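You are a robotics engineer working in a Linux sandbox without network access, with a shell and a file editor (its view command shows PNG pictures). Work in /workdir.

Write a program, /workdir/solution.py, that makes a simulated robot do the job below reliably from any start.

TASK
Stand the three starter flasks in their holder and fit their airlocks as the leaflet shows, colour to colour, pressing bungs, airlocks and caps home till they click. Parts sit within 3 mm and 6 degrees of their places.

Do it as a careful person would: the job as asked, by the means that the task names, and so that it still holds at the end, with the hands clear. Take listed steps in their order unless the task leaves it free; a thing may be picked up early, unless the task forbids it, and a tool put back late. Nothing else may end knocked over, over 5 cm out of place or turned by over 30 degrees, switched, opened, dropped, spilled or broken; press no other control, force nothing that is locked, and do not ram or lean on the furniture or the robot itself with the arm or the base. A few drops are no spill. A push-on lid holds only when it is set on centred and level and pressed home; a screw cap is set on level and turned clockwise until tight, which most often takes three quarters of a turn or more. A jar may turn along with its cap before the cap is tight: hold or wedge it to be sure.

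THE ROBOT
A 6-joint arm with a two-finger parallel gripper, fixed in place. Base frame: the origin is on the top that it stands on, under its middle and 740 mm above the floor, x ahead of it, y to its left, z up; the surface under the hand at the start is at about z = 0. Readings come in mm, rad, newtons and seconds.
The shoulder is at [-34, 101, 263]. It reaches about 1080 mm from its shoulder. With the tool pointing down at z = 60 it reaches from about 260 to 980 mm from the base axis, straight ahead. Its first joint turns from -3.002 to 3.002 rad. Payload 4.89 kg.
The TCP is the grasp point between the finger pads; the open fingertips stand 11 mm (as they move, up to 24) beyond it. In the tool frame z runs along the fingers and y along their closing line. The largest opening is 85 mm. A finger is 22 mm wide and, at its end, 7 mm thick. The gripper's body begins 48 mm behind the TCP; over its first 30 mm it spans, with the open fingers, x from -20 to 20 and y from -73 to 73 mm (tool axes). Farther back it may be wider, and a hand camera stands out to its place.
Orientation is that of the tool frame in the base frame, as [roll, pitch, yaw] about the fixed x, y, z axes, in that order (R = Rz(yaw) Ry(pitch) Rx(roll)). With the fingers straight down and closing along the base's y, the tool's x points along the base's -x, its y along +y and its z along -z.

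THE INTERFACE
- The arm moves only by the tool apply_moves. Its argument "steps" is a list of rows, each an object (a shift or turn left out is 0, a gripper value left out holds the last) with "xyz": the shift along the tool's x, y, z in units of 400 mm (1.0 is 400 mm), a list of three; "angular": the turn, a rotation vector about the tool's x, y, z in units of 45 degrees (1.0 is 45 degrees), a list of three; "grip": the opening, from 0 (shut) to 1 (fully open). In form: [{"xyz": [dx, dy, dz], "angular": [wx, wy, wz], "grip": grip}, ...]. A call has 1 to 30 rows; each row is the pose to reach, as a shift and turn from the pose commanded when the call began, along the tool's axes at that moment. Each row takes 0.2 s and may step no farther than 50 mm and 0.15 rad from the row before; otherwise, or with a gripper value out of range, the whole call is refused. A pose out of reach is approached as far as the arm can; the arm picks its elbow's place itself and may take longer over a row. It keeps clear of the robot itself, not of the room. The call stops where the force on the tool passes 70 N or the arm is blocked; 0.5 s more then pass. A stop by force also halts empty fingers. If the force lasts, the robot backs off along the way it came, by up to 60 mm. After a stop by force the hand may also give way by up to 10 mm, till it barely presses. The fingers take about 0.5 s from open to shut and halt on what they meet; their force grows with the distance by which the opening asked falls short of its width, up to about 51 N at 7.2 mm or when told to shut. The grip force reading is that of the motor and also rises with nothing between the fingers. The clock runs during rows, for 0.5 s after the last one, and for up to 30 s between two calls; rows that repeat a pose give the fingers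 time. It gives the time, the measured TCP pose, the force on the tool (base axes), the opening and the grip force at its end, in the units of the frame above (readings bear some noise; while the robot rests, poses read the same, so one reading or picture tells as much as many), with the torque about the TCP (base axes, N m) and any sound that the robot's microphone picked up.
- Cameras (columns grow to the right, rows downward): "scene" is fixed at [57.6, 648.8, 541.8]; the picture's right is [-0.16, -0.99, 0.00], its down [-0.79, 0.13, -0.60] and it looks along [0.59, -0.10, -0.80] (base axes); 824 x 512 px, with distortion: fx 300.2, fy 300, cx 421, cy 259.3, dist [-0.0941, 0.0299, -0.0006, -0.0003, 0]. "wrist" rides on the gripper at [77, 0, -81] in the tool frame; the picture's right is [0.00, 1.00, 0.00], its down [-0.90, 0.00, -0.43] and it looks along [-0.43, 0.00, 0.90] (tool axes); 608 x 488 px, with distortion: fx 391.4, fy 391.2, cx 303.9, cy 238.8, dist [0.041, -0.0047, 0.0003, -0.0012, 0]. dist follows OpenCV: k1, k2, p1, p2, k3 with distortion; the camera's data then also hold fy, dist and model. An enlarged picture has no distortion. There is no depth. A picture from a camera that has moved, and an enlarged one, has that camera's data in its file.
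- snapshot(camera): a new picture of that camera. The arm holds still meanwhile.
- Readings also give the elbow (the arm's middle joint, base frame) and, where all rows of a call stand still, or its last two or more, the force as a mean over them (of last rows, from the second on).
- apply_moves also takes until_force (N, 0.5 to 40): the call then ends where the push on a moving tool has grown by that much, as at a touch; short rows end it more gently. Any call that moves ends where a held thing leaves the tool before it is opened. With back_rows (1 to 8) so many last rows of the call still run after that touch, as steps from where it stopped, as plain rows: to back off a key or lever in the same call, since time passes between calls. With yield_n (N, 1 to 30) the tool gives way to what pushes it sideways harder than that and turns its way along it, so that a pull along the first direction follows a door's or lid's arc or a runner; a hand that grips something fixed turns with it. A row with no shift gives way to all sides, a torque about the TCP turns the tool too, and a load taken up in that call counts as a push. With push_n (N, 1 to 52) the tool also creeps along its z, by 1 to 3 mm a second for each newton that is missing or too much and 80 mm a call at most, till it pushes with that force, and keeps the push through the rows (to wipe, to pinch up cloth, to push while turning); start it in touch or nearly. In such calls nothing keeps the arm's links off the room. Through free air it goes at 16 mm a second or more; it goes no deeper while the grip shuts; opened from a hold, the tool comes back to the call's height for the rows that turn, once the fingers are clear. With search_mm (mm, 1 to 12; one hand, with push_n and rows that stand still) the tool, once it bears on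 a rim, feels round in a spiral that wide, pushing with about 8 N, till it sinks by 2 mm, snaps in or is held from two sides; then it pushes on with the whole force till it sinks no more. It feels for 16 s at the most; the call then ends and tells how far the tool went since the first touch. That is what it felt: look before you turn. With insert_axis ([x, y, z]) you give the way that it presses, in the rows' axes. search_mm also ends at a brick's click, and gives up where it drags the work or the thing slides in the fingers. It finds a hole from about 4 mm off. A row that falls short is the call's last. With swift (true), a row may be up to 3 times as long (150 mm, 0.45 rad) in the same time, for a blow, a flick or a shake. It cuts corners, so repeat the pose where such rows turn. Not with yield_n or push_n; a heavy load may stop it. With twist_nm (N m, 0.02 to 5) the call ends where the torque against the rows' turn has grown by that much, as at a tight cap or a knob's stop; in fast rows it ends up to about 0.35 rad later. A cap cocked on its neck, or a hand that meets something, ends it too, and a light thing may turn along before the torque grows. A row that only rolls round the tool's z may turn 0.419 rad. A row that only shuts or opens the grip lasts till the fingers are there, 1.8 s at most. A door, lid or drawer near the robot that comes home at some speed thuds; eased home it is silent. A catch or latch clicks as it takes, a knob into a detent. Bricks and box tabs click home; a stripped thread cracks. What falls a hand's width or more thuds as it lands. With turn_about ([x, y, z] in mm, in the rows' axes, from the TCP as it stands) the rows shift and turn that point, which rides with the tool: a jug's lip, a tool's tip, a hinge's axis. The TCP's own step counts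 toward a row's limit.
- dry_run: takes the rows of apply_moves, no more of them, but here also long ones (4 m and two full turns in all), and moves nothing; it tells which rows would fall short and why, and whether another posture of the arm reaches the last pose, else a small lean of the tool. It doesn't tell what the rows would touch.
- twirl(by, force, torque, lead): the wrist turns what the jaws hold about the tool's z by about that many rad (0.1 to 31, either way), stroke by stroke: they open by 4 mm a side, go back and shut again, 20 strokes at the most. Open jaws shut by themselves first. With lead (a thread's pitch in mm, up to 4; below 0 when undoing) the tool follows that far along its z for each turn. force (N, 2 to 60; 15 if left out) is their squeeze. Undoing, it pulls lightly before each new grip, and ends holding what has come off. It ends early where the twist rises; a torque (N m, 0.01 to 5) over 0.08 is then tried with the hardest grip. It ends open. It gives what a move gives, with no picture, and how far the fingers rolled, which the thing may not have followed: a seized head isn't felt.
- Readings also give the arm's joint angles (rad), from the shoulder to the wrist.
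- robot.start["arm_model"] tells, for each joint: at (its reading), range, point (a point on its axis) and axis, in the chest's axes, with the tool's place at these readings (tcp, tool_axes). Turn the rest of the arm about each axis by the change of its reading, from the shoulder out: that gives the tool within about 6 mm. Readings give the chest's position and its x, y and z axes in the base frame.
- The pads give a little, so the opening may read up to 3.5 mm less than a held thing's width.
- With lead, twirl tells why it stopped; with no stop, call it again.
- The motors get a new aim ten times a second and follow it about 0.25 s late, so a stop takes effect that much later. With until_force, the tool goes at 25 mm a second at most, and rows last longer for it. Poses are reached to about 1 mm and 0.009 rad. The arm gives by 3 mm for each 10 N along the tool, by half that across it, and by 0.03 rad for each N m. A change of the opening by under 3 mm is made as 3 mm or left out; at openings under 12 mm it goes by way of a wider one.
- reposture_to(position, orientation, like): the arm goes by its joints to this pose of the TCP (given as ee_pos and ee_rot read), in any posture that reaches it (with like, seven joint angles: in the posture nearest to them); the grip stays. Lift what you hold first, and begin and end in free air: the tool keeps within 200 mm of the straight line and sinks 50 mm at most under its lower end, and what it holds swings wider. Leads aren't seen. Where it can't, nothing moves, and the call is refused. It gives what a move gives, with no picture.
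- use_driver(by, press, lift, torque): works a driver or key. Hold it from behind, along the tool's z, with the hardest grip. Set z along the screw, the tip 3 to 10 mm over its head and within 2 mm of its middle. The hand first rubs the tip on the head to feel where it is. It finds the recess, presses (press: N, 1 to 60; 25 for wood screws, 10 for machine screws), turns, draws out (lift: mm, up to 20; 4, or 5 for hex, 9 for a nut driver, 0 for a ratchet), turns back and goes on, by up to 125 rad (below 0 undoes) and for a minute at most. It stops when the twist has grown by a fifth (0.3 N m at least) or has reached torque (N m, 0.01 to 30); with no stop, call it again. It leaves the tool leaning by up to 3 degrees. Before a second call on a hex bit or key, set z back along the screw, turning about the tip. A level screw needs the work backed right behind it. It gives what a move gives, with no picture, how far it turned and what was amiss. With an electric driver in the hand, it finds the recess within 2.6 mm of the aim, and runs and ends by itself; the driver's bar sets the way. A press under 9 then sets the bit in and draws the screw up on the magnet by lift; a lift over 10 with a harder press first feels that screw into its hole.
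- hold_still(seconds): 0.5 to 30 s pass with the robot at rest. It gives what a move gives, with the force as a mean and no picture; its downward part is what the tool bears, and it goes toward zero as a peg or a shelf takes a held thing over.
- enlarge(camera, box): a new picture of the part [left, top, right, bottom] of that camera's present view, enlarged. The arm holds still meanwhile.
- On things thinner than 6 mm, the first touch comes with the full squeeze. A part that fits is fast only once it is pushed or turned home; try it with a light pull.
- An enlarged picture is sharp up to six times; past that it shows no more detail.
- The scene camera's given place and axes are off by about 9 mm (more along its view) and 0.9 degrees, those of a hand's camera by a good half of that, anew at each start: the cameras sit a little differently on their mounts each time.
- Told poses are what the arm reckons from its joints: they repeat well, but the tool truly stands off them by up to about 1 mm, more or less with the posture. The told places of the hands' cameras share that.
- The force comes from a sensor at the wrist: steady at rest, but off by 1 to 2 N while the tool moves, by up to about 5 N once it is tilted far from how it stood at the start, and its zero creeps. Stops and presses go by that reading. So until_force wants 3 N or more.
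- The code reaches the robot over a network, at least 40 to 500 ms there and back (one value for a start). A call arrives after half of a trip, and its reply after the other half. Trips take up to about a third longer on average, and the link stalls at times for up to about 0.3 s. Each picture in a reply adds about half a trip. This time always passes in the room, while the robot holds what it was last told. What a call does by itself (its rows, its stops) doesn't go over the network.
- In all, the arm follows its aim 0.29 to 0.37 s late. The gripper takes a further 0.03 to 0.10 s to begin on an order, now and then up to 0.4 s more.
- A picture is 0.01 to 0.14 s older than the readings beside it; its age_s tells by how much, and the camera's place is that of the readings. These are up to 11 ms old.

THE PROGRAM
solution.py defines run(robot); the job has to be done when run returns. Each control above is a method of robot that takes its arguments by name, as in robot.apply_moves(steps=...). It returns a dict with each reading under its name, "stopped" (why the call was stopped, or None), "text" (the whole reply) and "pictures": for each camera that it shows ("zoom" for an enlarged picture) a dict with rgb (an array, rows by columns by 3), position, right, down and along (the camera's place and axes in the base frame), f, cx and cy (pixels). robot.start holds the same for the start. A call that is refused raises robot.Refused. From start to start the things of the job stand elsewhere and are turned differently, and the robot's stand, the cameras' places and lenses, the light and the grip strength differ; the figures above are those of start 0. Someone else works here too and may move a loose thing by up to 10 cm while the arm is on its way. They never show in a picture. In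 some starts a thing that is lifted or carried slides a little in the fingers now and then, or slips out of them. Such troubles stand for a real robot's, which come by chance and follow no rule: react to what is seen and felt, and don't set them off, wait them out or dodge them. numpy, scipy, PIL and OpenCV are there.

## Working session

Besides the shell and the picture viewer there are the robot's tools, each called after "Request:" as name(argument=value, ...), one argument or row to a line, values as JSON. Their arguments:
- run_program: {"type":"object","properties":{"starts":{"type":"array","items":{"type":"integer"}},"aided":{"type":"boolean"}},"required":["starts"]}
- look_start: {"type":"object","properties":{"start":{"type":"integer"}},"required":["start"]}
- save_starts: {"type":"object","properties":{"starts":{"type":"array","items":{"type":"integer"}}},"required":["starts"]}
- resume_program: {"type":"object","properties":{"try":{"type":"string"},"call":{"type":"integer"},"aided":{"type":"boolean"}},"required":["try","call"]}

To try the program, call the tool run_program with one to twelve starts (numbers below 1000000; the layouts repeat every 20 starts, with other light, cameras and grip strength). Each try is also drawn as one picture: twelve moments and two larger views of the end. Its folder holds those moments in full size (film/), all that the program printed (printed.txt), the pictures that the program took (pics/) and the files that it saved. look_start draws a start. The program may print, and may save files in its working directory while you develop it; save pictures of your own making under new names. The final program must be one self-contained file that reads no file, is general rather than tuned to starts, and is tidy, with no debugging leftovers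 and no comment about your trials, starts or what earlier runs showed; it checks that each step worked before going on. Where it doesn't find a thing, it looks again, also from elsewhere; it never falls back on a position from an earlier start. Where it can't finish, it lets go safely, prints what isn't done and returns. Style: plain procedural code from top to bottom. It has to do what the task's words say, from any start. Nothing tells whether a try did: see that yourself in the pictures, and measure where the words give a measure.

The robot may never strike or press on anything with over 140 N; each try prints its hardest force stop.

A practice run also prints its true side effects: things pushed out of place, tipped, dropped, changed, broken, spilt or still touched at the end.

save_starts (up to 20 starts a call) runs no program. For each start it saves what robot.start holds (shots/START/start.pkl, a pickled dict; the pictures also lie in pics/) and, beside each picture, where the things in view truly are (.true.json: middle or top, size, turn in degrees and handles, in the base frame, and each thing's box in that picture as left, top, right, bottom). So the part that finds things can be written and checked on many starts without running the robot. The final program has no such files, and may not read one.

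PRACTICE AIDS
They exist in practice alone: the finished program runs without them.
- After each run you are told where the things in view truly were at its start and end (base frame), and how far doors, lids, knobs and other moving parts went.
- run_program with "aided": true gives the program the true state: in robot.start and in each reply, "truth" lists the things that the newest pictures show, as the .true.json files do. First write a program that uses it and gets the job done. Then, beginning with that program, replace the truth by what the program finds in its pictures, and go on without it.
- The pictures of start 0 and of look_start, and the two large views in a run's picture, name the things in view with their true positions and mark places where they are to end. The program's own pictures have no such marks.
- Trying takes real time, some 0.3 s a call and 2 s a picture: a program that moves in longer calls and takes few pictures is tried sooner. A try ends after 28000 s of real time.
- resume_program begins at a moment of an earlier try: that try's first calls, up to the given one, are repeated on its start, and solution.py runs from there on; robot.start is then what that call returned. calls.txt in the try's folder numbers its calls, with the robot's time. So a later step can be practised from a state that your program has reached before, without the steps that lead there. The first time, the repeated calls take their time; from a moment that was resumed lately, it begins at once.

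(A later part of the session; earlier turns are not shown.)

```bash
cd /workdir; for s in 53 58 41 44 46 48 40 59; do echo "start $s: $(grep 'END yellow' runs/051_start$s/full.txt | cut -c1-40)"; awk '/== fit yellow flask/{f=1} f&&/load/{g=1} g{print} /settled/{if(g) exit}' runs/051_start$s/full.txt | grep '^    ' | tail -8 | cut -c1-175; done
```

```text
start 53: END yellow tilt 5 [4.0, 153.0] centre in
    49 t102.4 n3 {'until_force': 5} p [ 494.1 -190.5  148.6] off [0. 0. 0.] F [ 1.  -1.6 -1.7] T [-0.1, 0.0, 0.05] w 34.8 h [ 488.4 -195.8   12.4]  stopped in row 3: the force
    50 t103.3 n1  p [ 494.3 -190.6  146.5] off [-0.2 -0.3  1.6] F [ 1.  -2.9  3.4] T [-0.23, -0.06, 0.1] w 34.8 h [ 488.8 -195.8   10.3]  
    51 t104.2 n1  p [ 494.3 -191.5  146.6] off [-0.8 -1.3  7.1] F [-0.6 -0.8 17.6] T [-0.09, 0.07, 0.29] w 34.8 h [ 489.  -195.9   10.3]  
    52 t106.7 n9  p [ 495.  -190.1  146.8] off [ 0.2 -0.2  7.3] F [ 2.7 -1.  17.1] T [0.26, 0.18, 0.2] w 34.8 h [ 490.5 -194.7   10.5]  
    53 t109.0 n8  p [ 495.1 -190.4  146.4] off [ 0.1 -0.3  6.9] F [ 0.7  1.5 16.4] T [-0.13, -0.25, -0.12] w 34.8 h [ 490.2 -194.2   10.1]  
    54 t111.3 n8  p [ 495.6 -190.7  146.4] off [ 0.5 -0.4  6.9] F [ 2.3  3.3 18.6] T [0.09, 0.15, 0.0] w 34.8 h [ 489.8 -193.7   10.1]  
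    55 t113.6 n8  p [ 495.9 -190.2  146.5] off [0.6 0.2 7. ] F [ 2.2  2.6 18.8] T [0.21, 0.07, 0.0] w 34.8 h [ 489.6 -193.9   10.2]  
    56 t115.9 n8  p [ 495.5 -190.3  146.4] off [ 0.4 -0.1  6.9] F [ 0.9  1.9 17.7] T [0.48, -0.13, 0.04] w 34.8 h [ 489.8 -193.3   10.1]  
start 58: END yellow tilt 5 [4.0, 153.0] centre in
    91 t172.8 n3 {'until_force': 5} p [137.  496.6 144.8] off [0. 0. 0.] F [ 0.3  0.1 -2.8] T [0.05, 0.03, 0.0] w 34.7 h [145.9 488.3   9.9]  stopped in row 3: the force on th
    92 t173.9 n1  p [137.  496.5 144.8] off [-0.3  0.   3.9] F [-0.7  0.6  6.1] T [-0.05, 0.08, 0.0] w 34.7 h [145.9 488.2   9.9]  
    93 t175.1 n1  p [136.8 496.8 144.8] off [-0.6  0.5  8.2] F [-1.8 -1.  16.3] T [-0.17, 0.02, -0.04] w 34.7 h [145.8 488.2   9.9]  
    94 t177.9 n9  p [137.  497.4 144.5] off [-0.5  1.   7.9] F [-1.6 -1.  15.6] T [-0.2, 0.09, -0.07] w 34.7 h [144.8 489.1   9.5]  
    95 t180.4 n8  p [137.  497.3 144.5] off [-0.5  1.   7.9] F [-2.5  0.3 16.6] T [-0.12, 0.07, 0.0] w 34.7 h [145.4 489.    9.6]  
    96 t183.0 n8  p [136.7 496.9 145. ] off [-0.7  0.7  8.4] F [-2.3 -1.3 16.3] T [-0.2, 0.0, -0.02] w 34.7 h [146.2 488.1  10.2]  
    97 t185.6 n8  p [136.6 496.7 144.2] off [-0.8  0.6  7.6] F [-2.2 -1.2 16.4] T [-0.22, 0.1, 0.0] w 34.7 h [145.2 488.4   9.3]  
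    98 t188.5 n10  p [136.9 497.1 144. ] off [-0.6  0.6  7.4] F [-0.9 -2.2 13.9] T [0.17, 0.25, 0.03] w 34.7 h [145.3 488.7   9.1]  
start 41: END yellow tilt 5 [5.0, 152.0] centre in
    52 t121.9 n3 {'until_force': 5} p [ 754.3 -265.6  152.5] off [0. 0. 0.] F [ 0.5  0.3 -3.3] T [-0.05, 0.08, 0.07] w 36.0 h [ 761.2 -255.5   16.5]  stopped in row 3: the for
    53 t122.9 n1  p [ 753.7 -265.7  149.3] off [-0.5 -0.7  1. ] F [ 1.3  1.7 -1.6] T [0.04, 0.06, 0.09] w 36.0 h [ 760.7 -255.1   13.3]  
    54 t123.9 n1  p [ 753.7 -264.8  146. ] off [-0.5 -1.2  5.2] F [-2.2 -0.3  9.4] T [0.24, -0.02, -0.06] w 36.0 h [ 760.4 -254.5   10. ]  
    55 t126.5 n9  p [ 753.7 -265.3  145.8] off [-0.3 -1.5  5. ] F [-1.4  0.3  7.3] T [0.36, -0.14, -0.04] w 36.0 h [ 760.3 -254.3    9.8]  
    56 t129.0 n8  p [ 753.5 -264.7  145.7] off [-0.6 -1.   4.9] F [-0.9  1.5  8.1] T [-0.2, 0.33, 0.06] w 36.0 h [ 759.8 -254.2    9.7]  
    57 t131.4 n8  p [ 753.4 -264.   146. ] off [-0.9 -0.5  5.2] F [-2.6  2.8  8.6] T [-0.1, 0.13, 0.07] w 36.0 h [ 759.8 -254.    10. ]  
    58 t133.8 n8  p [ 753.5 -263.8  146.4] off [-0.9 -0.5  5.6] F [-2.9  3.1 10. ] T [-0.09, 0.14, 0.11] w 36.0 h [ 759.8 -254.1   10.3]  
    59 t136.5 n9  p [ 753.3 -265.   145.6] off [-0.8 -1.3  4.8] F [-1.8  0.   7.3] T [-0.04, 0.2, 0.11] w 36.0 h [ 759.8 -254.     9.6]  
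start 44: END yellow tilt 5 [4.0, 153.0] centre in
    64 t138.9 n3 {'until_force': 5} p [ 753.  -263.   145.3] off [0. 0. 0.] F [ 1.1  0.  -0.9] T [0.12, 0.04, 0.01] w 34.8 h [ 761.1 -254.7   11.4]  stopped in row 3: the forc
    65 t140.0 n1  p [ 753.2 -262.7  145.3] off [-0.3  0.1  3.5] F [-0.1  0.6  6.7] T [0.59, 0.39, 0.08] w 34.8 h [ 761.1 -254.7   11.4]  
    66 t141.1 n1  p [ 753.7 -262.4  145.3] off [-0.2 -0.1  7.9] F [-3.   0.4 14.5] T [0.34, 0.39, 0.08] w 34.8 h [ 761.3 -254.8   11.3]  
    67 t143.8 n9  p [ 753.7 -263.3  144.1] off [-0.2 -1.   6.7] F [-3.8 -1.  11.8] T [0.16, 0.37, 0.06] w 34.8 h [ 761.1 -255.6   10.1]  
    68 t146.4 n8  p [ 753.6 -262.7  144.4] off [-0.3 -0.4  7. ] F [-2.9  0.7 13.9] T [0.38, 0.29, 0.0] w 34.8 h [ 761.3 -254.9   10.4]  
    69 t148.9 n8  p [ 753.4 -262.5  144.9] off [-0.6 -0.2  7.5] F [-5.   2.7 13.7] T [0.3, 0.37, -1.14] w 35.2 h [ 760.9 -254.4   11. ]  
    70 t151.4 n8  p [ 753.2 -262.9  145.6] off [-0.8 -0.7  8.2] F [-8.   0.9 12. ] T [0.21, 0.23, -0.9] w 35.6 h [ 760.5 -254.9   11.6]  
    71 t154.1 n9  p [ 752.7 -263.4  145.3] off [-1.2 -1.1  7.9] F [-5.9  0.4 14. ] T [0.33, 0.2, 0.03] w 35.6 h [ 760.7 -255.6   11.4]  
start 46: END yellow tilt 5 [4.0, 153.0] centre in
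    65 t133.0 n3 {'until_force': 5} p [137.3 546.9 153. ] off [0. 0. 0.] F [ 0.  -0.1 -3.5] T [0.03, 0.0, -0.01] w 35.2 h [142.8 539.2  17. ]  stopped in row 3: the force on t
    66 t133.9 n1  p [137.1 546.8 149.2] off [-0.1 -0.2  0.2] F [-0.2 -0.3 -3.5] T [0.03, -0.05, -0.03] w 35.2 h [142.6 539.1  13.2]  
    67 t134.8 n1  p [136.9 547.3 146.8] off [0.  0.1 5.8] F [ 0.1 -3.3  9.1] T [-0.04, -0.17, -0.01] w 34.9 h [142.8 539.6  10.9]  
    68 t137.3 n9  p [137.  548.2 146.8] off [0.2 1.3 5.8] F [ 1.1 -0.1 10.8] T [-0.13, 0.08, 0.16] w 34.9 h [142.6 541.7  10.8]  
    69 t139.6 n8  p [136.9 547.8 146.8] off [0.1 0.7 5.8] F [ 0.7 -0.5  9.9] T [0.1, -0.01, 0.02] w 34.9 h [142.8 540.8  10.8]  
    70 t141.9 n8  p [136.9 547.9 146.6] off [0.  0.7 5.6] F [ 1.1 -1.8  9.7] T [0.0, 0.01, -0.03] w 34.9 h [142.2 540.8  10.6]  
    71 t144.2 n8  p [136.5 547.8 146.8] off [-0.4  0.4  5.8] F [-1.  -0.8 11.1] T [-0.11, 0.01, 0.01] w 34.9 h [141.8 540.1  10.8]  
    72 t146.6 n8  p [136.9 547.7 146.5] off [0.  0.5 5.5] F [-1.3 -1.6  9.8] T [0.06, 0.23, 0.01] w 34.9 h [141.2 540.4  10.5]  
start 48: END yellow tilt 4 [5.0, 151.0] centre in
    51 t102.4 n3 {'until_force': 5} p [236.  547.8 144.3] off [0. 0. 0.] F [-0.4  0.3 -1.8] T [0.11, 0.06, 0.02] w 36.0 h [243.3 540.1   9.4]  stopped in row 3: the force on t
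    52 t103.3 n1  p [236.1 547.9 144.3] off [0.  0.2 3.5] F [-0.5 -1.4  6.7] T [0.03, 0.15, 0.04] w 36.0 h [243.4 540.2   9.4]  
    53 t104.2 n1  p [236.2 548.2 144.3] off [-0.   1.   7.7] F [-1.4 -1.2 16.2] T [-0.08, 0.25, 0.02] w 36.0 h [244.2 539.7   9.5]  
    54 t106.8 n9  p [235.5 547.7 145.2] off [-0.7  0.4  8.6] F [-1.7 -0.6 14.5] T [0.23, -0.19, 0.07] w 36.0 h [243.7 539.6  10.4]  
    55 t109.1 n8  p [235.9 548.  144. ] off [-0.3  0.8  7.4] F [-1.5 -1.  14.2] T [0.01, 0.23, 0.0] w 36.0 h [243.2 539.8   9.2]  
    56 t111.4 n8  p [235.9 548.  143.9] off [-0.3  0.8  7.3] F [-1.8 -0.1 14. ] T [-0.04, 0.21, -0.05] w 36.0 h [243.7 540.2   9.1]  
    57 t113.8 n8  p [236.2 548.  143.9] off [-0.1  0.9  7.3] F [-2.   0.5 14.9] T [0.0, 0.22, 0.02] w 36.0 h [243.8 540.    9.1]  
    58 t116.1 n8  p [236.1 547.8 143.6] off [-0.1  0.6  7. ] F [-1.3 -0.6 14.2] T [0.0, 0.32, 0.0] w 36.0 h [243.7 540.1   8.7]  
start 40: END yellow tilt 4 [5.0, 152.0] centre in
    65 t146.0 n3 {'until_force': 5} p [180.2 498.8 147.2] off [0. 0. 0.] F [ 2.5  1.1 -2.9] T [-0.05, 0.28, -0.12] w 35.5 h [193.7 489.   10.1]  stopped in row 3: the force on
    66 t147.0 n1  p [180.5 498.6 147.1] off [-0.8  0.2  3.2] F [0.1 0.  3.9] T [-0.08, 0.28, -0.01] w 35.5 h [193.9 488.9  10. ]  
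    67 t148.0 n1  p [180.7 498.5 147.1] off [-1.6  1.   7.4] F [-1.5  0.8 16.8] T [-0.2, 0.35, -0.06] w 35.5 h [194.1 489.   10. ]  
    68 t150.7 n9  p [181.2 499.7 146.2] off [-1.2  1.5  6.5] F [-0.8  2.1 12.7] T [-0.18, 0.19, -0.01] w 35.5 h [194.2 489.3   9.1]  
    69 t153.1 n8  p [181.4 498.3 147. ] off [-0.9  0.5  7.3] F [ 0.1  1.1 16.1] T [-0.42, 0.31, -0.22] w 35.5 h [195.  488.4  10. ]  
    70 t155.5 n8  p [180.9 498.9 146.2] off [-1.3  1.6  6.5] F [-0.8  3.8 13. ] T [-0.24, 0.38, -0.02] w 35.5 h [194.1 489.    9.1]  
    71 t157.9 n8  p [180.8 498.4 146.1] off [-1.4  1.5  6.3] F [-0.4  2.8  9.8] T [0.23, 0.35, 0.22] w 35.5 h [193.9 490.3   8.9]  
    72 t160.3 n8  p [180.9 498.5 146. ] off [-1.3  1.6  6.2] F [ 0.1  3.  12. ] T [0.28, 0.48, 0.31] w 35.5 h [194.2 490.1   8.8]  
start 59: END yellow tilt 4 [4.0, 153.0] centre in
    77 t169.7 n3 {'until_force': 5} p [186.9 547.1 144.2] off [0. 0. 0.] F [-0.8  0.9 -1. ] T [0.11, 0.15, 0.0] w 35.2 h [194.3 539.4   9.3]  stopped in row 3: the force on th
    78 t170.9 n1  p [187.  547.2 144.2] off [0.1 0.2 3.5] F [-1.1 -0.6  5.5] T [-0.28, -0.11, 0.02] w 35.2 h [194.3 539.5   9.3]  
    79 t172.1 n1  p [187.  547.1 144.1] off [-0.1  0.7  8.3] F [-2.2  0.5 15.7] T [-0.32, -0.03, 0.0] w 35.2 h [194.5 539.4   9.3]  
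    80 t174.9 n9  p [186.5 547.  145.3] off [-0.5  0.5  9.5] F [-2.8 -1.2 21.4] T [-0.45, 0.22, 0.16] w 35.2 h [193.6 539.4  10.4]  
    81 t177.5 n8  p [186.5 547.3 144.3] off [-0.5  0.8  8.5] F [-3.  -1.5 16.8] T [-0.14, 0.19, 0.0] w 35.2 h [193.7 539.4   9.5]  
    82 t180.1 n8  p [186.6 547.3 144.1] off [-0.5  0.9  8.3] F [-2.  -0.2 17. ] T [-0.1, 0.1, 0.03] w 35.2 h [193.4 539.4   9.2]  
    83 t182.7 n8  p [186.8 547.1 144. ] off [-0.4  0.7  8.2] F [-1.3 -0.5 16.2] T [0.05, 0.08, 0.07] w 35.2 h [193.7 538.9   9.2]  
    84 t185.3 n8  p [186.8 547.2 143.9] off [-0.3  0.8  8.1] F [-3.3 -1.6 18.2] T [-0.35, 0.2, 0.0] w 35.2 h [193.2 539.3   9. ]  
```

```bash
cd /workdir; ls; wc -l dev/*; cat build.sh; cat dev/p1_geometry.py
```

```text
build.sh
dev
pics
runs
shots
solution.py
start0
tmp
   79 dev/base0.py
  104 dev/dev.py
   20 dev/e1.py
   44 dev/e2.py
   19 dev/e3.py
  281 dev/p1_geometry.py
  178 dev/p2_motion.py
  520 dev/p3_vision.py
  170 dev/p4_plan.py
  485 dev/p5_job.py
   38 dev/survey0.py
   34 dev/x_exp.py
   36 dev/x_shapes.py
    3 dev/x_survey.py
 2011 total
#!/bin/bash
# build.sh            -> final program
# build.sh V [RESUME] [EXTRA] -> with development hooks
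cd /workdir
cat dev/p1_geometry.py dev/p2_motion.py dev/p3_vision.py dev/p4_plan.py dev/p5_job.py > solution.py
if [ -n "$1" ]; then
  echo -e "\nVERBOSE = $1\nRESUME = '$2'" >> solution.py
  cat dev/dev.py >> solution.py
  if [ -n "$3" ]; then cat $3 >> solution.py; fi
fi
python -c "import ast;ast.parse(open('solution.py').read())"
"""Stand three flasks in their holder, then fit bungs, airlocks, bells and caps, colour to colour.

Lengths are in mm, angles in rad, forces in N. A thing is a dict with its kind, its colour and its
pose: "o" is the middle of its lower end and "R" its axes, of which z runs up through it.
"""
import types

import cv2
import numpy as np
from scipy.sparse.csgraph import dijkstra
from scipy.spatial.transform import Rotation

S = types.SimpleNamespace()  # what is known of the robot and the bench
UP = np.array([0.0, 0.0, 1.0])
COLOURS = ("red", "yellow", "blue")


class Trouble(Exception):
    """A step did not work."""


# ---------------------------------------------------------------- shapes of the things

# Each part is a stack of cones: (lower height, its radius, upper height, its radius, how it looks).
CONES = {
    "flask": [(0, 36, 10, 42.5, "glass"), (10, 42.5, 59.5, 29.45, "glass"), (59.5, 29.45, 81.6, 22.95, "colour"),
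              (81.6, 22.95, 103, 17, "glass"), (103, 17, 140, 18.5, "glass")],
    "bung": [(0, 12.3, 6.8, 14.55, "colour"), (6.8, 14.55, 21, 14.55, "colour"), (21, 19.5, 31, 19.5, "colour"),
             (31, 19.5, 32, 18.5, "colour")],
    "airlock": [(0, 3.45, 8, 4.65, "grey"), (8, 4.65, 28, 4.65, "grey"), (28, 9.6, 35, 17, "grey"),
                (35, 17.65, 48.8, 17.65, "colour"), (48.8, 17.05, 94, 17.05, "grey")],
    "bell": [(0, 11, 40, 11, "grey"), (40, 11, 42, 9, "grey")],
    "cap": [(0, 20.2, 11, 20.2, "colour"), (11, 20.2, 12, 19.2, "colour")],
}
# The outline that the hand keeps clear of: (heights, radii).
OUTLINE = {
    "flask": ((0, 8, 14, 103, 140), (36, 42.5, 42.5, 19, 19)),
    "bung": ((0, 18, 32), (14, 19.5, 19.5)),
    "airlock": ((0, 25, 33, 94), (4.5, 5, 17, 17)),
    "bell": ((0, 42), (11, 11)),
    "cap": ((0, 12), (20.2, 20.2)),
}
PITCH, POCKET_FLOOR, HOLDER_TOP = 108.0, 6.0, 22.0
STAND_SIZE = np.array([184.0, 56.0, 36.0])
LEAFLET_WIDTH, LEAFLET_LENGTH, LEAFLET_LEAN = 420.0, 297.0, 0.47
# The holder's x runs from red to blue and its y toward the wall. The arm stays short of the wall
# and above the gear that stands at both ends of the bench: boxes as (low corner, high corner).
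WALL = 440.0
BENCH_GEAR = [((470, -30, 0), (640, 160, 106)), ((640, -20, 0), (1300, 440, 275)),
              ((-1100, -360, 0), (-600, 0, 250))]
UNSEEN = [((-420, -350, 0), (640, 440, 150)), ((-340, 240, 0), (300, 440, 275))]  # until it has been looked at
WORK_AREA = ((-470.0, -350.0), (520.0, 420.0))


def unit(v):
    return v / np.linalg.norm(v, axis=-1, keepdims=True)


def turn(rotation_vector):
    return Rotation.from_rotvec(rotation_vector).as_matrix()


def turn_vector(R):
    return Rotation.from_matrix(R).as_rotvec()


def angle_between(a, b):
    return np.arccos(np.clip(np.sum(unit(a) * unit(b), -1), -1, 1))


def align(a, b):
    """The smallest turn that takes direction a to direction b."""
    normal = np.cross(a, b)
    if np.linalg.norm(normal) < 1e-9:
        normal = np.cross(a, [0.6, 0.48, 0.64])
    return turn(unit(normal) * angle_between(a, b))


def level(yaw):
    return np.array([np.cos(yaw), np.sin(yaw), 0.0])


def new_thing(kind, colour, o, R):
    return {"kind": kind, "colour": colour, "o": np.array(o, float), "R": R, "state": "loose"}


def known_things():
    """All things whose place is known, but for the bells that are inside their airlocks."""
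    return [S.holder] + S.fixtures + [part for part in S.parts if part["state"] != "lost"
                                      and (part["kind"], part["state"]) != ("bell", "fitted")]


def name_of(thing):
    return "bell" if thing["kind"] == "bell" else f"{thing['colour']} {thing['kind']}"


def axis_of(thing):
    return thing["R"][:, 2]


def yaw_of(thing):
    return np.arctan2(thing["R"][1, 0], thing["R"][0, 0])


def length_of(thing):
    return OUTLINE[thing["kind"]][0][-1]


def on_axis(thing, height):
    return thing["o"] + height * axis_of(thing)


def middle_of(thing):
    return on_axis(thing, length_of(thing) / 2)


def to_world(thing, points):
    return thing["o"] + np.asarray(points, float) @ thing["R"].T


def to_local(thing, points):
    return (points - thing["o"]) @ thing["R"]


def circle(radius, height, count):
    a = np.arange(count) * 2 * np.pi / count
    return np.stack([radius * np.cos(a), radius * np.sin(a), np.full(count, float(height))], 1)


def pocket_x(colour):
    return (COLOURS.index(colour) - 1) * PITCH


def box_distance(points, low, high):
    d = np.maximum(np.asarray(low) - points, points - np.asarray(high))
    return np.linalg.norm(np.maximum(d, 0), axis=-1) + np.minimum(d.max(-1), 0)


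def distance_to(thing, points):
    """About how far the points lie outside a thing."""
    p = to_local(thing, points)
    if thing["kind"] == "holder":
        block = box_distance(p, (-163, -69, -20), (163, 55, HOLDER_TOP))
        brackets = box_distance(p, (-185, -20, -20), (185, 20, 12))
        across = np.hypot(p[..., 0] - PITCH * np.clip(np.round(p[..., 0] / PITCH), -1, 1), p[..., 1])
        return np.maximum(np.minimum(block, brackets), np.minimum(41 - across, p[..., 2] - POCKET_FLOOR))
    if thing["kind"] == "stand":
        return box_distance(p, STAND_SIZE * (-0.5, -0.5, -1), STAND_SIZE * (0.5, 0.5, 1))
    if thing["kind"] == "leaflet":
        block = box_distance(p, (-LEAFLET_WIDTH / 2 - 4, -6, -20), (LEAFLET_WIDTH / 2 + 4, 200, 270))
        return np.maximum(block, p[..., 2] * np.sin(LEAFLET_LEAN) - p[..., 1] * np.cos(LEAFLET_LEAN) - 6)
    heights, radii = OUTLINE[thing["kind"]]
    out = np.hypot(p[..., 0], p[..., 1]) - np.interp(p[..., 2], heights, radii)
    beyond = np.maximum(-p[..., 2], p[..., 2] - heights[-1])
    return np.hypot(np.maximum(out, 0), np.maximum(beyond, 0)) + np.minimum(np.maximum(out, beyond), 0)


def skin(thing):
    """Points on a part's surface, in its own axes."""
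    heights, radii = OUTLINE[thing["kind"]]
    levels = np.union1d(heights, np.arange(0, heights[-1], 24))
    return np.vstack([circle(np.interp(h, heights, radii), h, 12) for h in levels])


# ---------------------------------------------------------------- the arm

SHOULDER = np.array([60.0, 0.0, 263.0])
UPPER_ARM, FOREARM, SIDE_OFFSET, WRIST_OFFSET, TOOL_LENGTH = 425.0, 392.0, 134.0, 100.0, 242.0
JOINT_LOW = np.array([-2.9, -1.6, 0.16, -1.1, 0.35, -2.98])
JOINT_HIGH = np.array([2.9, 1.9, 2.8, 4.7, 2.79, 2.98])
# Balls that cover the links: (along the upper arm, along the forearm, sideways, along the wrist, radius).
ARM_BALLS = np.array(
    [(x, 0, 138, 0, 56) for x in range(85, 426, 68)]
    + [(425, 0, n, 0, 58) for n in (50, 95)]
    + [(425, x, 7, 0, 46) for x in range(0, 393, 49)]
    + [(425, 392, -20, 0, 49), (425, 392, 50, 0, 45), (425, 392, 95, 0, 44)]
    + [(425, 392, 134, u, 44) for u in (20, 60, 100)], float)


def arm_axes(q):
    """For rows of joint angles: the directions of the links, the TCP and the tool's axes."""
    base, shoulder, elbow, pitch, swing, roll = (q[:, i:i + 1] for i in range(6))
    ahead = np.hstack([np.cos(base), np.sin(base), 0 * base])
    side = np.cross(UP, ahead)
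    upper = np.sin(shoulder) * ahead + np.cos(shoulder) * UP
    fore = np.sin(shoulder + elbow) * ahead + np.cos(shoulder + elbow) * UP
    wrist = np.cos(shoulder + elbow - pitch) * ahead - np.sin(shoulder + elbow - pitch) * UP
    z = np.cos(swing) * side + np.sin(swing) * np.cross(side, wrist)
    x = -wrist * np.cos(roll) - np.cross(z, wrist) * np.sin(roll)
    p = SHOULDER + UPPER_ARM * upper + FOREARM * fore + SIDE_OFFSET * side + WRIST_OFFSET * wrist + TOOL_LENGTH * z
    return np.stack([upper, fore, side, wrist], 1), p, np.stack([x, np.cross(z, x), z], -1)


def joints_for(p, R):
    """Joint angles for rows of tool poses, with the elbow up; NaN where a pose is out of reach."""
    x, z = R[..., 0], R[..., 2]
    w = p - TOOL_LENGTH * z - SHOULDER
    with np.errstate(invalid="ignore"):
        base = np.arctan2(w[..., 1], w[..., 0]) - np.arcsin(SIDE_OFFSET / np.hypot(w[..., 0], w[..., 1]))
        ahead = np.stack([np.cos(base), np.sin(base), 0 * base], -1)
        dip = np.arctan2(-np.sum(z * ahead, -1), -z[..., 2])
        wrist = np.cos(dip)[..., None] * ahead - np.sin(dip)[..., None] * UP
        out, up = np.sum((w - WRIST_OFFSET * wrist) * ahead, -1), (w - WRIST_OFFSET * wrist)[..., 2]
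        elbow = np.arccos((out ** 2 + up ** 2 - UPPER_ARM ** 2 - FOREARM ** 2) / (2 * UPPER_ARM * FOREARM))
        shoulder = np.arctan2(out, up) - np.arctan2(FOREARM * np.sin(elbow), UPPER_ARM + FOREARM * np.cos(elbow))
        swing = np.arccos(np.sum(z * np.cross(UP, ahead), -1))
    roll = np.arctan2(np.sum(np.cross(x, wrist) * z, -1), -np.sum(wrist * x, -1))
    q = np.stack([base, shoulder, elbow, shoulder + elbow - dip, swing, roll], -1)
    centre = (JOINT_LOW + JOINT_HIGH) / 2
    return (q - centre + np.pi) % (2 * np.pi) - np.pi + centre


def in_range(q):
    return np.all((q >= JOINT_LOW) & (q <= JOINT_HIGH), -1)


def elbow_room(q):
    """For rows of joint angles: how much nearer to the wall the elbow, which stands out sideways, may come.

    The arm is mounted so that it can always turn while its upper arm stands upright."""
    housing = to_local(S.holder, SHOULDER + (UPPER_ARM, 0, 188, 0) @ arm_axes(q)[0])
    return max(WALL - S.doubt - 66, to_local(S.holder, SHOULDER)[1] + 189) - housing[:, 1]


def fingertip(opening):
    """How far the fingertips stand beyond the TCP."""
    return np.interp(opening, (0, 20, 30, 41, 60, 85), (23.7, 24, 23.3, 22.2, 18.6, 11))


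def hand_balls(opening):
    """Balls that cover the hand, as (x, y, z, radius) in the tool's axes; the 24 of the fingers come first."""
    y, z = opening / 2, fingertip(opening)
    fingers = [(x * (11 - r), side * (y + r), z - back, r) for side in (-1, 1) for x in (-1, 0, 1)
               for back, r in ((3, 3.2), (9, 5.6), (19, 6.8), (31, 7))]
    links = [(x, side * (y + out), z - back, r) for side in (-1, 1) for x in (-7, 7)
             for out, back, r in ((11, 42, 11), (19, 54, 13))]
    knuckles = [(x, side * 44, depth, 19) for side in (-1, 1) for x in (-4, 4) for depth in (-62, -92)]
    body = [(0, 0, -72, 26), (0, 0, -105, 41), (0, 0, -140, 43), (0, 0, -175, 44), (0, 0, -215, 44),
            (82, 0, -92, 28), (50, 0, -110, 24), (-36, 0, -88, 22), (-36, 0, -104, 22)]
    return np.array(fingers + links + knuckles + body, float)


def clearance(q, opening, held=None, touching=()):
    """For rows of joint angles: how far the fingers and their load stay from all that they aren't meant to be
    touching, and how far the rest of the arm stays from everything."""
    links, p, R = arm_axes(q)
    hand = hand_balls(opening)
    fine = 24
    if held is not None:
        points = to_world(held, skin(held))
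        hand = np.vstack([np.c_[points, np.zeros(len(points))], hand])
        fine += len(points)
    hand_points = p[:, None] + hand[:, :3] @ R.transpose(0, 2, 1)
    arm_points = SHOULDER + ARM_BALLS[:, :4] @ links
    points = np.concatenate([hand_points, arm_points], 1)
    radii = np.r_[hand[:, 3], ARM_BALLS[:, 4]]

    # Gaps count several times over where the hand has to come close: to the table, and to what it handles.
    bench = to_local(S.holder, points)
    d = points[..., 2] - radii
    d[:, :fine] = 4 * d[:, :fine] + 2
    d = np.minimum(d, WALL - S.doubt - bench[..., 1] - radii)
    for low, high in S.keep_out:
        d = np.minimum(d, box_distance(bench, low, high) - radii)
    foot = np.maximum(np.hypot(points[..., 0], points[..., 1]) - 155, points[..., 2] - 70)
    plate = box_distance(points, (-135, -215, 67), (152, 132, 102))
    mast = np.hypot(points[..., 0] + 90, points[..., 1] + 170) - 35
    d = np.minimum(d, np.minimum.reduce([foot, plate, mast]) - radii)
    for thing in known_things():
        if thing is not S.held:
            handled = any(thing is other for other in touching)
            near = points[..., 2] - radii < (330 if thing["kind"] == "leaflet" else thing["o"][2] + 200)
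            near[:, :fine] &= not handled
            gaps = distance_to(thing, points[near]) - radii[np.nonzero(near)[1]]
            d[near] = np.minimum(d[near], gaps * (3 if handled and thing["kind"] in CONES else 1))

    own = np.r_[:fine:5, fine:len(hand)]
    gaps = np.linalg.norm(hand_points[:, own, None] - arm_points[:, None, :16], axis=-1)
    gaps = (gaps - hand[own, 3, None] - ARM_BALLS[:16, 4]).min((1, 2))
    pedestal = (np.hypot(hand_points[..., 0] - SHOULDER[0], hand_points[..., 1]) - 75 - hand[:, 3]).min(1)
    return d[:, :fine].min(1), np.minimum.reduce([d[:, fine:].min(1), gaps - 6, pedestal])
```

```bash
cd /workdir; cat dev/p2_motion.py; cat dev/dev.py
```

```text
# ---------------------------------------------------------------- moving

ROW_MM, ROW_RAD = 47.0, 0.14
JOINT_LEVER = np.array([800.0, 700.0, 520.0, 330.0, 330.0, 260.0])
TRAVEL_MARGIN = 18.0


def set_pose(p, R):
    S.p, S.R = p, R
    if S.held is not None:
        S.held["o"], S.held["R"] = p + R @ S.grasp["o"], R @ S.grasp["R"]


def note(reply):
    """Keep a reply's readings."""
    S.reply = reply
    set_pose(np.array(reply["ee_pos"], float), Rotation.from_euler("xyz", reply["ee_rot"]).as_matrix())
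    S.force = np.array(reply["wrist_force"], float)
    S.width = reply["grip_width"]
    S.clicked = S.clicked or any(sound in str(reply.get("heard")) for sound in ("snap", "click"))


def send(poses, **options):
    """Take the tool through the poses; False if it was stopped or fell short."""
    for first in range(0, len(poses), 30):
        batch = poses[first:first + 30]
        rows = [{"xyz": (S.aim_R.T @ (p - S.aim_p) / 400).tolist(),
                 "angular": (turn_vector(S.aim_R.T @ R) / (np.pi / 4)).tolist(),
                 "grip": S.opening / 85} for p, R in batch]
        try:
            note(S.robot.apply_moves(steps=rows, **options))
        except S.robot.Refused as refusal:
            raise Trouble(f"a move was refused ({refusal})")
        S.aim_p, S.aim_R = batch[-1]
        if S.reply["stopped"] or "out of reach" in S.reply["text"]:
            S.aim_p, S.aim_R = S.p, S.R
            return False
    return True


def straight(p0, R0, p1, R1, step):
    """Poses along a straight line, without its first."""
    twist = turn_vector(R1 @ R0.T)
    count = int(max(1, np.ceil(np.linalg.norm(p1 - p0) / step), np.ceil(np.linalg.norm(twist) / ROW_RAD)))
    return [(p0 + s * (p1 - p0), turn(s * twist) @ R0) for s in np.arange(1, count + 1) / count]


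def slide(p, R=None, step=25.0, **options):
    """Take the tool's aim straight to a pose."""
    return send(straight(S.aim_p, S.aim_R, p, S.aim_R if R is None else R, step), **options)


def steer(p, R, **options):
    """Take the tool itself straight to a pose, allowing for how far it now stands off its aim."""
    return slide(p + S.aim_p - S.p, R @ S.R.T @ S.aim_R, **options)


def set_opening(opening):
    S.opening = float(np.clip(opening, 0, 85))
    send([(S.aim_p, S.aim_R)])


def travel_slack(q):
    """For rows of joint angles, by how much the needs of free travel are exceeded: to keep clear of things, to pass
    over the loose ones wherever they may have been moved, to keep a held flask upright and the elbow off the wall."""
    fingers, rest = clearance(q, max(S.width, S.opening), S.grasp)
    _, p, R = arm_axes(q)
    points = hand_balls(S.width)[:, :3] if S.held is None else to_world(S.grasp, skin(S.grasp))
    flasks_about = S.held is None and any(part["kind"] == "flask" and part["state"] != "fitted" for part in S.parts)
    height = p[:, 2] + (R[:, 2] @ points.T).min(1) - (145 if flasks_about else 50)
    upright = 0 * height
    if S.held is not None and S.held["kind"] == "flask":
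        upright = 200 * (0.2 - angle_between(R @ axis_of(S.grasp), UP))
    return np.stack([np.minimum(fingers, rest + 4) - TRAVEL_MARGIN, height, upright, elbow_room(q)], 1)


def way_stations(ends, spread, count):
    """Postures to travel by: above and inside both ends and upright along the wall, or else scattered between them."""
    if count:
        share = S.random.uniform(-0.1, 1.1, (count, 1))
        q = ends[0] + share * (ends[1] - ends[0]) + spread * S.random.normal(size=(count, 6))
        _, p, R = arm_axes(np.clip(q, JOINT_LOW, JOINT_HIGH))
        p[:, 2] = S.random.uniform(min(arm_axes(ends)[1][:, 2]), 480, count)
        if S.held is not None and S.held["kind"] == "flask":
            R = np.array([align(r @ axis_of(S.grasp), UP) @ r for r in R])
    else:
        _, p, R = arm_axes(ends)
        moves = [(up, inward) for up in (0, 35, 80, 140, 220) for inward in (0, 110, 240) if up or inward]
        p = np.vstack([p + up * UP - inward * unit((p - SHOULDER) * (1, 1, 0)) for up, inward in moves])
        upright = ends + ends[:, 1:2] * (0, -1, 1, 0, 0, 0)
        upright[:, 0] = yaw_of(S.holder)
        _, along_wall, axes = arm_axes(upright)
        p, R = np.vstack([p, along_wall]), np.vstack([R] * len(moves) + [axes])
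    q = joints_for(p, R)
    q = q[in_range(q)]
    return q[np.all(travel_slack(q) >= np.minimum(travel_slack(ends).min(0), 0), 1)] if len(q) else q


def find_route(start, goal):
    """Postures that lead clear of everything from start to goal, or None."""
    nodes = ends = np.array([start, goal])
    at_ends = travel_slack(ends) - (1, 3, 3, 1)
    checked = {}

    def is_free(a, b):
        q = np.linspace(nodes[a], nodes[b], int(np.linalg.norm((nodes[a] - nodes[b]) * JOINT_LEVER) / 20) + 3)
        from_ends = np.linalg.norm((q[:, None] - ends) * JOINT_LEVER, axis=-1)
        needed = (at_ends + from_ends[..., None] * (0.08, 0.3, 0.1, 0.01)).min(1)
        return np.all(travel_slack(q) >= np.minimum(needed, 0))

    for spread, count in ((0, 0), (0.25, 60), (0.5, 120), (0.9, 200)):
        nodes = np.vstack([nodes, way_stations(ends, spread, count)])
        cost = np.linalg.norm((nodes[:, None] - nodes) * JOINT_LEVER, axis=-1) + 60
        for (a, b), free in checked.items():
            if not free:
                cost[a, b] = cost[b, a] = 0
        for _ in range(150):
            before = dijkstra(cost, indices=0, return_predecessors=True)[1]
            if before[1] < 0:
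                break
            path = [1]
            while path[0] != 0:
                path.insert(0, before[path[0]])
            for a, b in zip(path, path[1:]):
                if (a, b) not in checked:
                    checked[a, b] = is_free(a, b)
                if not checked[a, b]:
                    cost[a, b] = cost[b, a] = 0
                    break
            else:
                return nodes[path]
    return None


def travel(p, R):
    """Take the tool to a pose in free air, round whatever is in the way."""
    route = find_route(joints_for(S.aim_p, S.aim_R), joints_for(p, R))
    if route is None:
        raise Trouble("no free way for the arm")
    poses = []
    for a, b in zip(route, route[1:]):
        _, points, axes = arm_axes(np.linspace(a, b, 41))
        shifts = np.linalg.norm(np.diff(points, axis=0), axis=1) / ROW_MM
        turns = np.linalg.norm(turn_vector(axes[1:] @ axes[:-1].transpose(0, 2, 1)), axis=1) / ROW_RAD
        effort = np.r_[0, np.cumsum(np.maximum(shifts, turns) + 1e-6)]
        shares = np.interp(np.linspace(0, effort[-1], int(effort[-1] * 1.02) + 2)[1:], effort, np.linspace(0, 1, 41))
        _, points, axes = arm_axes(a + shares[:, None] * (b - a))
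        poses += list(zip(points, axes)) + [(points[-1], axes[-1])]
    if not send(poses[:-1]):
        raise Trouble(f"the arm was stopped on its way ({S.reply['stopped'] or 'out of reach'})")
    if np.linalg.norm(S.p - S.aim_p) > 5 or np.linalg.norm(turn_vector(S.R @ S.aim_R.T)) > 0.03:
        S.aim_p, S.aim_R = S.p, S.R


def viewpoint(target, distance, away_from=()):
    """A tool pose that shows the target to the hand's camera, from steeply above and not from the given directions."""
    tilts, bearings, rolls = np.meshgrid(np.radians([4, 14, 24, 34, 44, 54]), np.arange(12) * np.pi / 6,
                                         np.arange(12) * np.pi / 6)
    tilts, bearings, rolls = tilts.ravel(), bearings.ravel(), rolls.ravel()
    outward = np.stack([np.sin(tilts) * np.cos(bearings), np.sin(tilts) * np.sin(bearings), np.cos(tilts)], 1)
    right = unit(np.cross(outward, np.stack([np.cos(rolls), np.sin(rolls), 0 * rolls], 1)))
    R = np.stack([right, np.cross(-outward, right), -outward], -1) @ turn([-0.1, 0, 0]) @ S.camera_axes
    p = target + distance * outward - R @ S.camera_place
    q = joints_for(p, R)
    cost = np.linalg.norm((q - joints_for(S.aim_p, S.aim_R)) * JOINT_LEVER, axis=1) + 900 * tilts
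    for direction in away_from:
        cost += 3000 * np.maximum(0.55 - angle_between(outward, direction), 0)
    possible = in_range(q) & (elbow_room(q) > 8)
    order = [i for i in np.argsort(cost) if possible[i]]
    for i in order[:300]:
        sight = target + np.arange(70, distance, 15)[:, None] * outward[i]
        blocked = any(distance_to(thing, sight).min() < 12 < distance_to(thing, target)
                      for thing in known_things() if thing is not S.held)
        if not blocked and np.all(travel_slack(q[i:i + 1]) >= (8, 0, 0, 0)):
            return p[i], R[i]
    raise Trouble("no place to look from")


# ================================================================ development hooks (not part of the final program)
import pickle, time, os, copy
np.set_printoptions(precision=1, suppress=True, linewidth=200)
D = types.SimpleNamespace(calls=0, truth=[], n=0, verbose=VERBOSE)
NAMES = {'flask': 'taped flask', 'bung': 'bung', 'airlock': 'banded airlock', 'bell': 'white airlock bell', 'cap': 'dust cap'}

class Proxy:
    def __init__(self, robot): self.r = robot; self.start = robot.start; self.Refused = robot.Refused
    def __getattr__(self, name):
        def call(**kw):
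            D.calls += 1
            reply = getattr(self.r, name)(**kw)
            if reply.get('truth') and name == 'snapshot': D.truth = reply['truth']
            if name == 'snapshot': D.raw = reply['pictures'].get('wrist')
            if 'leant' in reply.get('text', ''): say(0, '  LEANT', D.calls, [l for l in reply['text'].split('\n') if 'leant' in l])
            return reply
        return call

def state():
    return copy.deepcopy({k: v for k, v in vars(S).items() if k not in ('robot', 'reply', 'faces')})

def true_of(part):
    c = [t for t in D.truth if NAMES[part['kind']] in t['name'] and (part['kind'] == 'bell' or part['colour'] in t['name'])]
    return min(c, key=lambda t: np.linalg.norm(t['centre'] - middle_of(part))) if c else None

def err(part):
    t = true_of(part)
    a = axis_of(part)
    return f"[{name_of(part)} est {middle_of(part)} tilt {np.degrees(np.arccos(min(1, a[2]))):.1f}" + (f" err {middle_of(part) - t['centre']} true tilt {t['tilt']} z {t['foot_top_z']}]" if t else "]")

def wrap(name, before=None, after=None):
    old = globals()[name]
    def new(*a, **k):
        if before: before(*a, **k)
        out = old(*a, **k)
        if after: after(out, *a, **k)
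        return out
    globals()[name] = new

def say(level, *a):
    text = ' '.join(str(x) for x in a)
    if level <= D.verbose: print(text)
    with open('full.txt', 'a') as f: f.write(text + '\n')

def on_picture(pic):
    D.n += 1
    os.makedirs('log', exist_ok=True)
    pickle.dump((D.raw, state(), D.truth), open(f'log/p{D.calls:04d}.pkl', 'wb'))

def checkpoint(tag):
    def f(part, *a):
        os.makedirs('log', exist_ok=True)
        pickle.dump(state(), open(f'log/c{D.calls:04d}.pkl', 'wb'))
        say(1, f"== {tag} {name_of(part)} {part['colour']} call {D.calls} t {S.reply['time']} cpu {time.process_time():.0f}")
    return f

def on_send(ok, poses, **k):
    extra = f" h {S.held['o']}" if S.held is not None else ''
    say(3, f"    {D.calls} t{S.reply['time']} n{len(poses)} {k or ''} p {S.p} off {S.p - S.aim_p} F {S.force} T {np.array(S.reply['torque']).round(2).tolist()} w {S.width}{extra} {S.reply.get('heard') or ''} {(S.reply['stopped'] or '')[:60]}")

def on_plan(plan, part, goals, *a):
    if plan is None: say(2, '  plan: none for', name_of(part)); return
    g, pick, goal = plan
    say(2, f"  plan {name_of(part)}: lean {np.degrees(np.arctan2(-g['R'][0, 2], -g['R'][2, 2])):.0f} lowest {g['lowest']} cost {g['cost']:.0f}+{pick['cost']:.0f} open {pick['opening']} away {pick['away']}")

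wrap('take_picture', after=on_picture)
wrap('fit', before=checkpoint('fit'), after=lambda out, part: say(1, '  done', 'clicked' if S.clicked else 'NO CLICK', err(part)))
wrap('move_aside', before=checkpoint('aside'), after=lambda out, part: say(1, '  done', err(part)))
wrap('send', after=on_send)
wrap('plan_move', after=on_plan)
wrap('look_again', after=lambda out, part: say(2, f'  look {D.calls}: moved {out:.1f}', err(part)))
wrap('look_at_load', before=lambda part, goal: setattr(D, 'g', dict(S.grasp)),
     after=lambda out, part, goal: say(2, f'  load {D.calls}: shift', on_axis(S.grasp, S.grasp['height']) - on_axis(D.g, D.g['height']), 'turn', np.degrees(turn_vector(S.grasp['R'] @ D.g['R'].T)), err(part), *[err(c) for c in column(part['colour'])[-1:]]))
wrap('survey', after=lambda out: say(1, 'survey', S.holder['o'], S.mount[:3], np.degrees(S.mount[3:]), [f['kind'] for f in S.fixtures], 'lost', [name_of(p) for p in S.parts if p['state'] == 'lost']))
wrap('search', before=lambda part, *a: say(1, '  SEARCH', name_of(part), D.calls))

wrap('recover', before=lambda part: say(1, '  RECOVER', name_of(part), D.calls, S.p, S.width))
wrap('press_down', before=checkpoint('press'))
_run = run
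def run(robot):
    robot = Proxy(robot)
    if RESUME:
        D.calls = int(RESUME[-8:-4])
        S.robot, S.faces = robot, {}
        vars(S).update(pickle.load(open(RESUME, 'rb')))
        p, R = S.p, S.R
        S.reply = dict(robot.start)
        (experiment if "experiment" in globals() else lambda: (work(), finish()))()
    else:
        _run(robot)

def on_finish(out):
    for t in D.truth:
        if 'flask' in t['name']:
            c = t['name'].split()[0]
            say(0, 'END', c, 'tilt', t['tilt'], t['foot_top_z'], 'centre in holder', to_local(S.holder, np.array(t['centre'])) - (pocket_x(c), 0, 0), 'est', to_local(S.holder, middle_of(part_named('flask', c))) - (pocket_x(c), 0, 0))
    say(0, 'cpu', round(time.process_time()))
wrap('finish', after=on_finish)

def on_settle(out, seat):
    say(1, '  settled', D.calls, 'height', round(height_over(seat), 2))
wrap('settle', after=on_settle)
```

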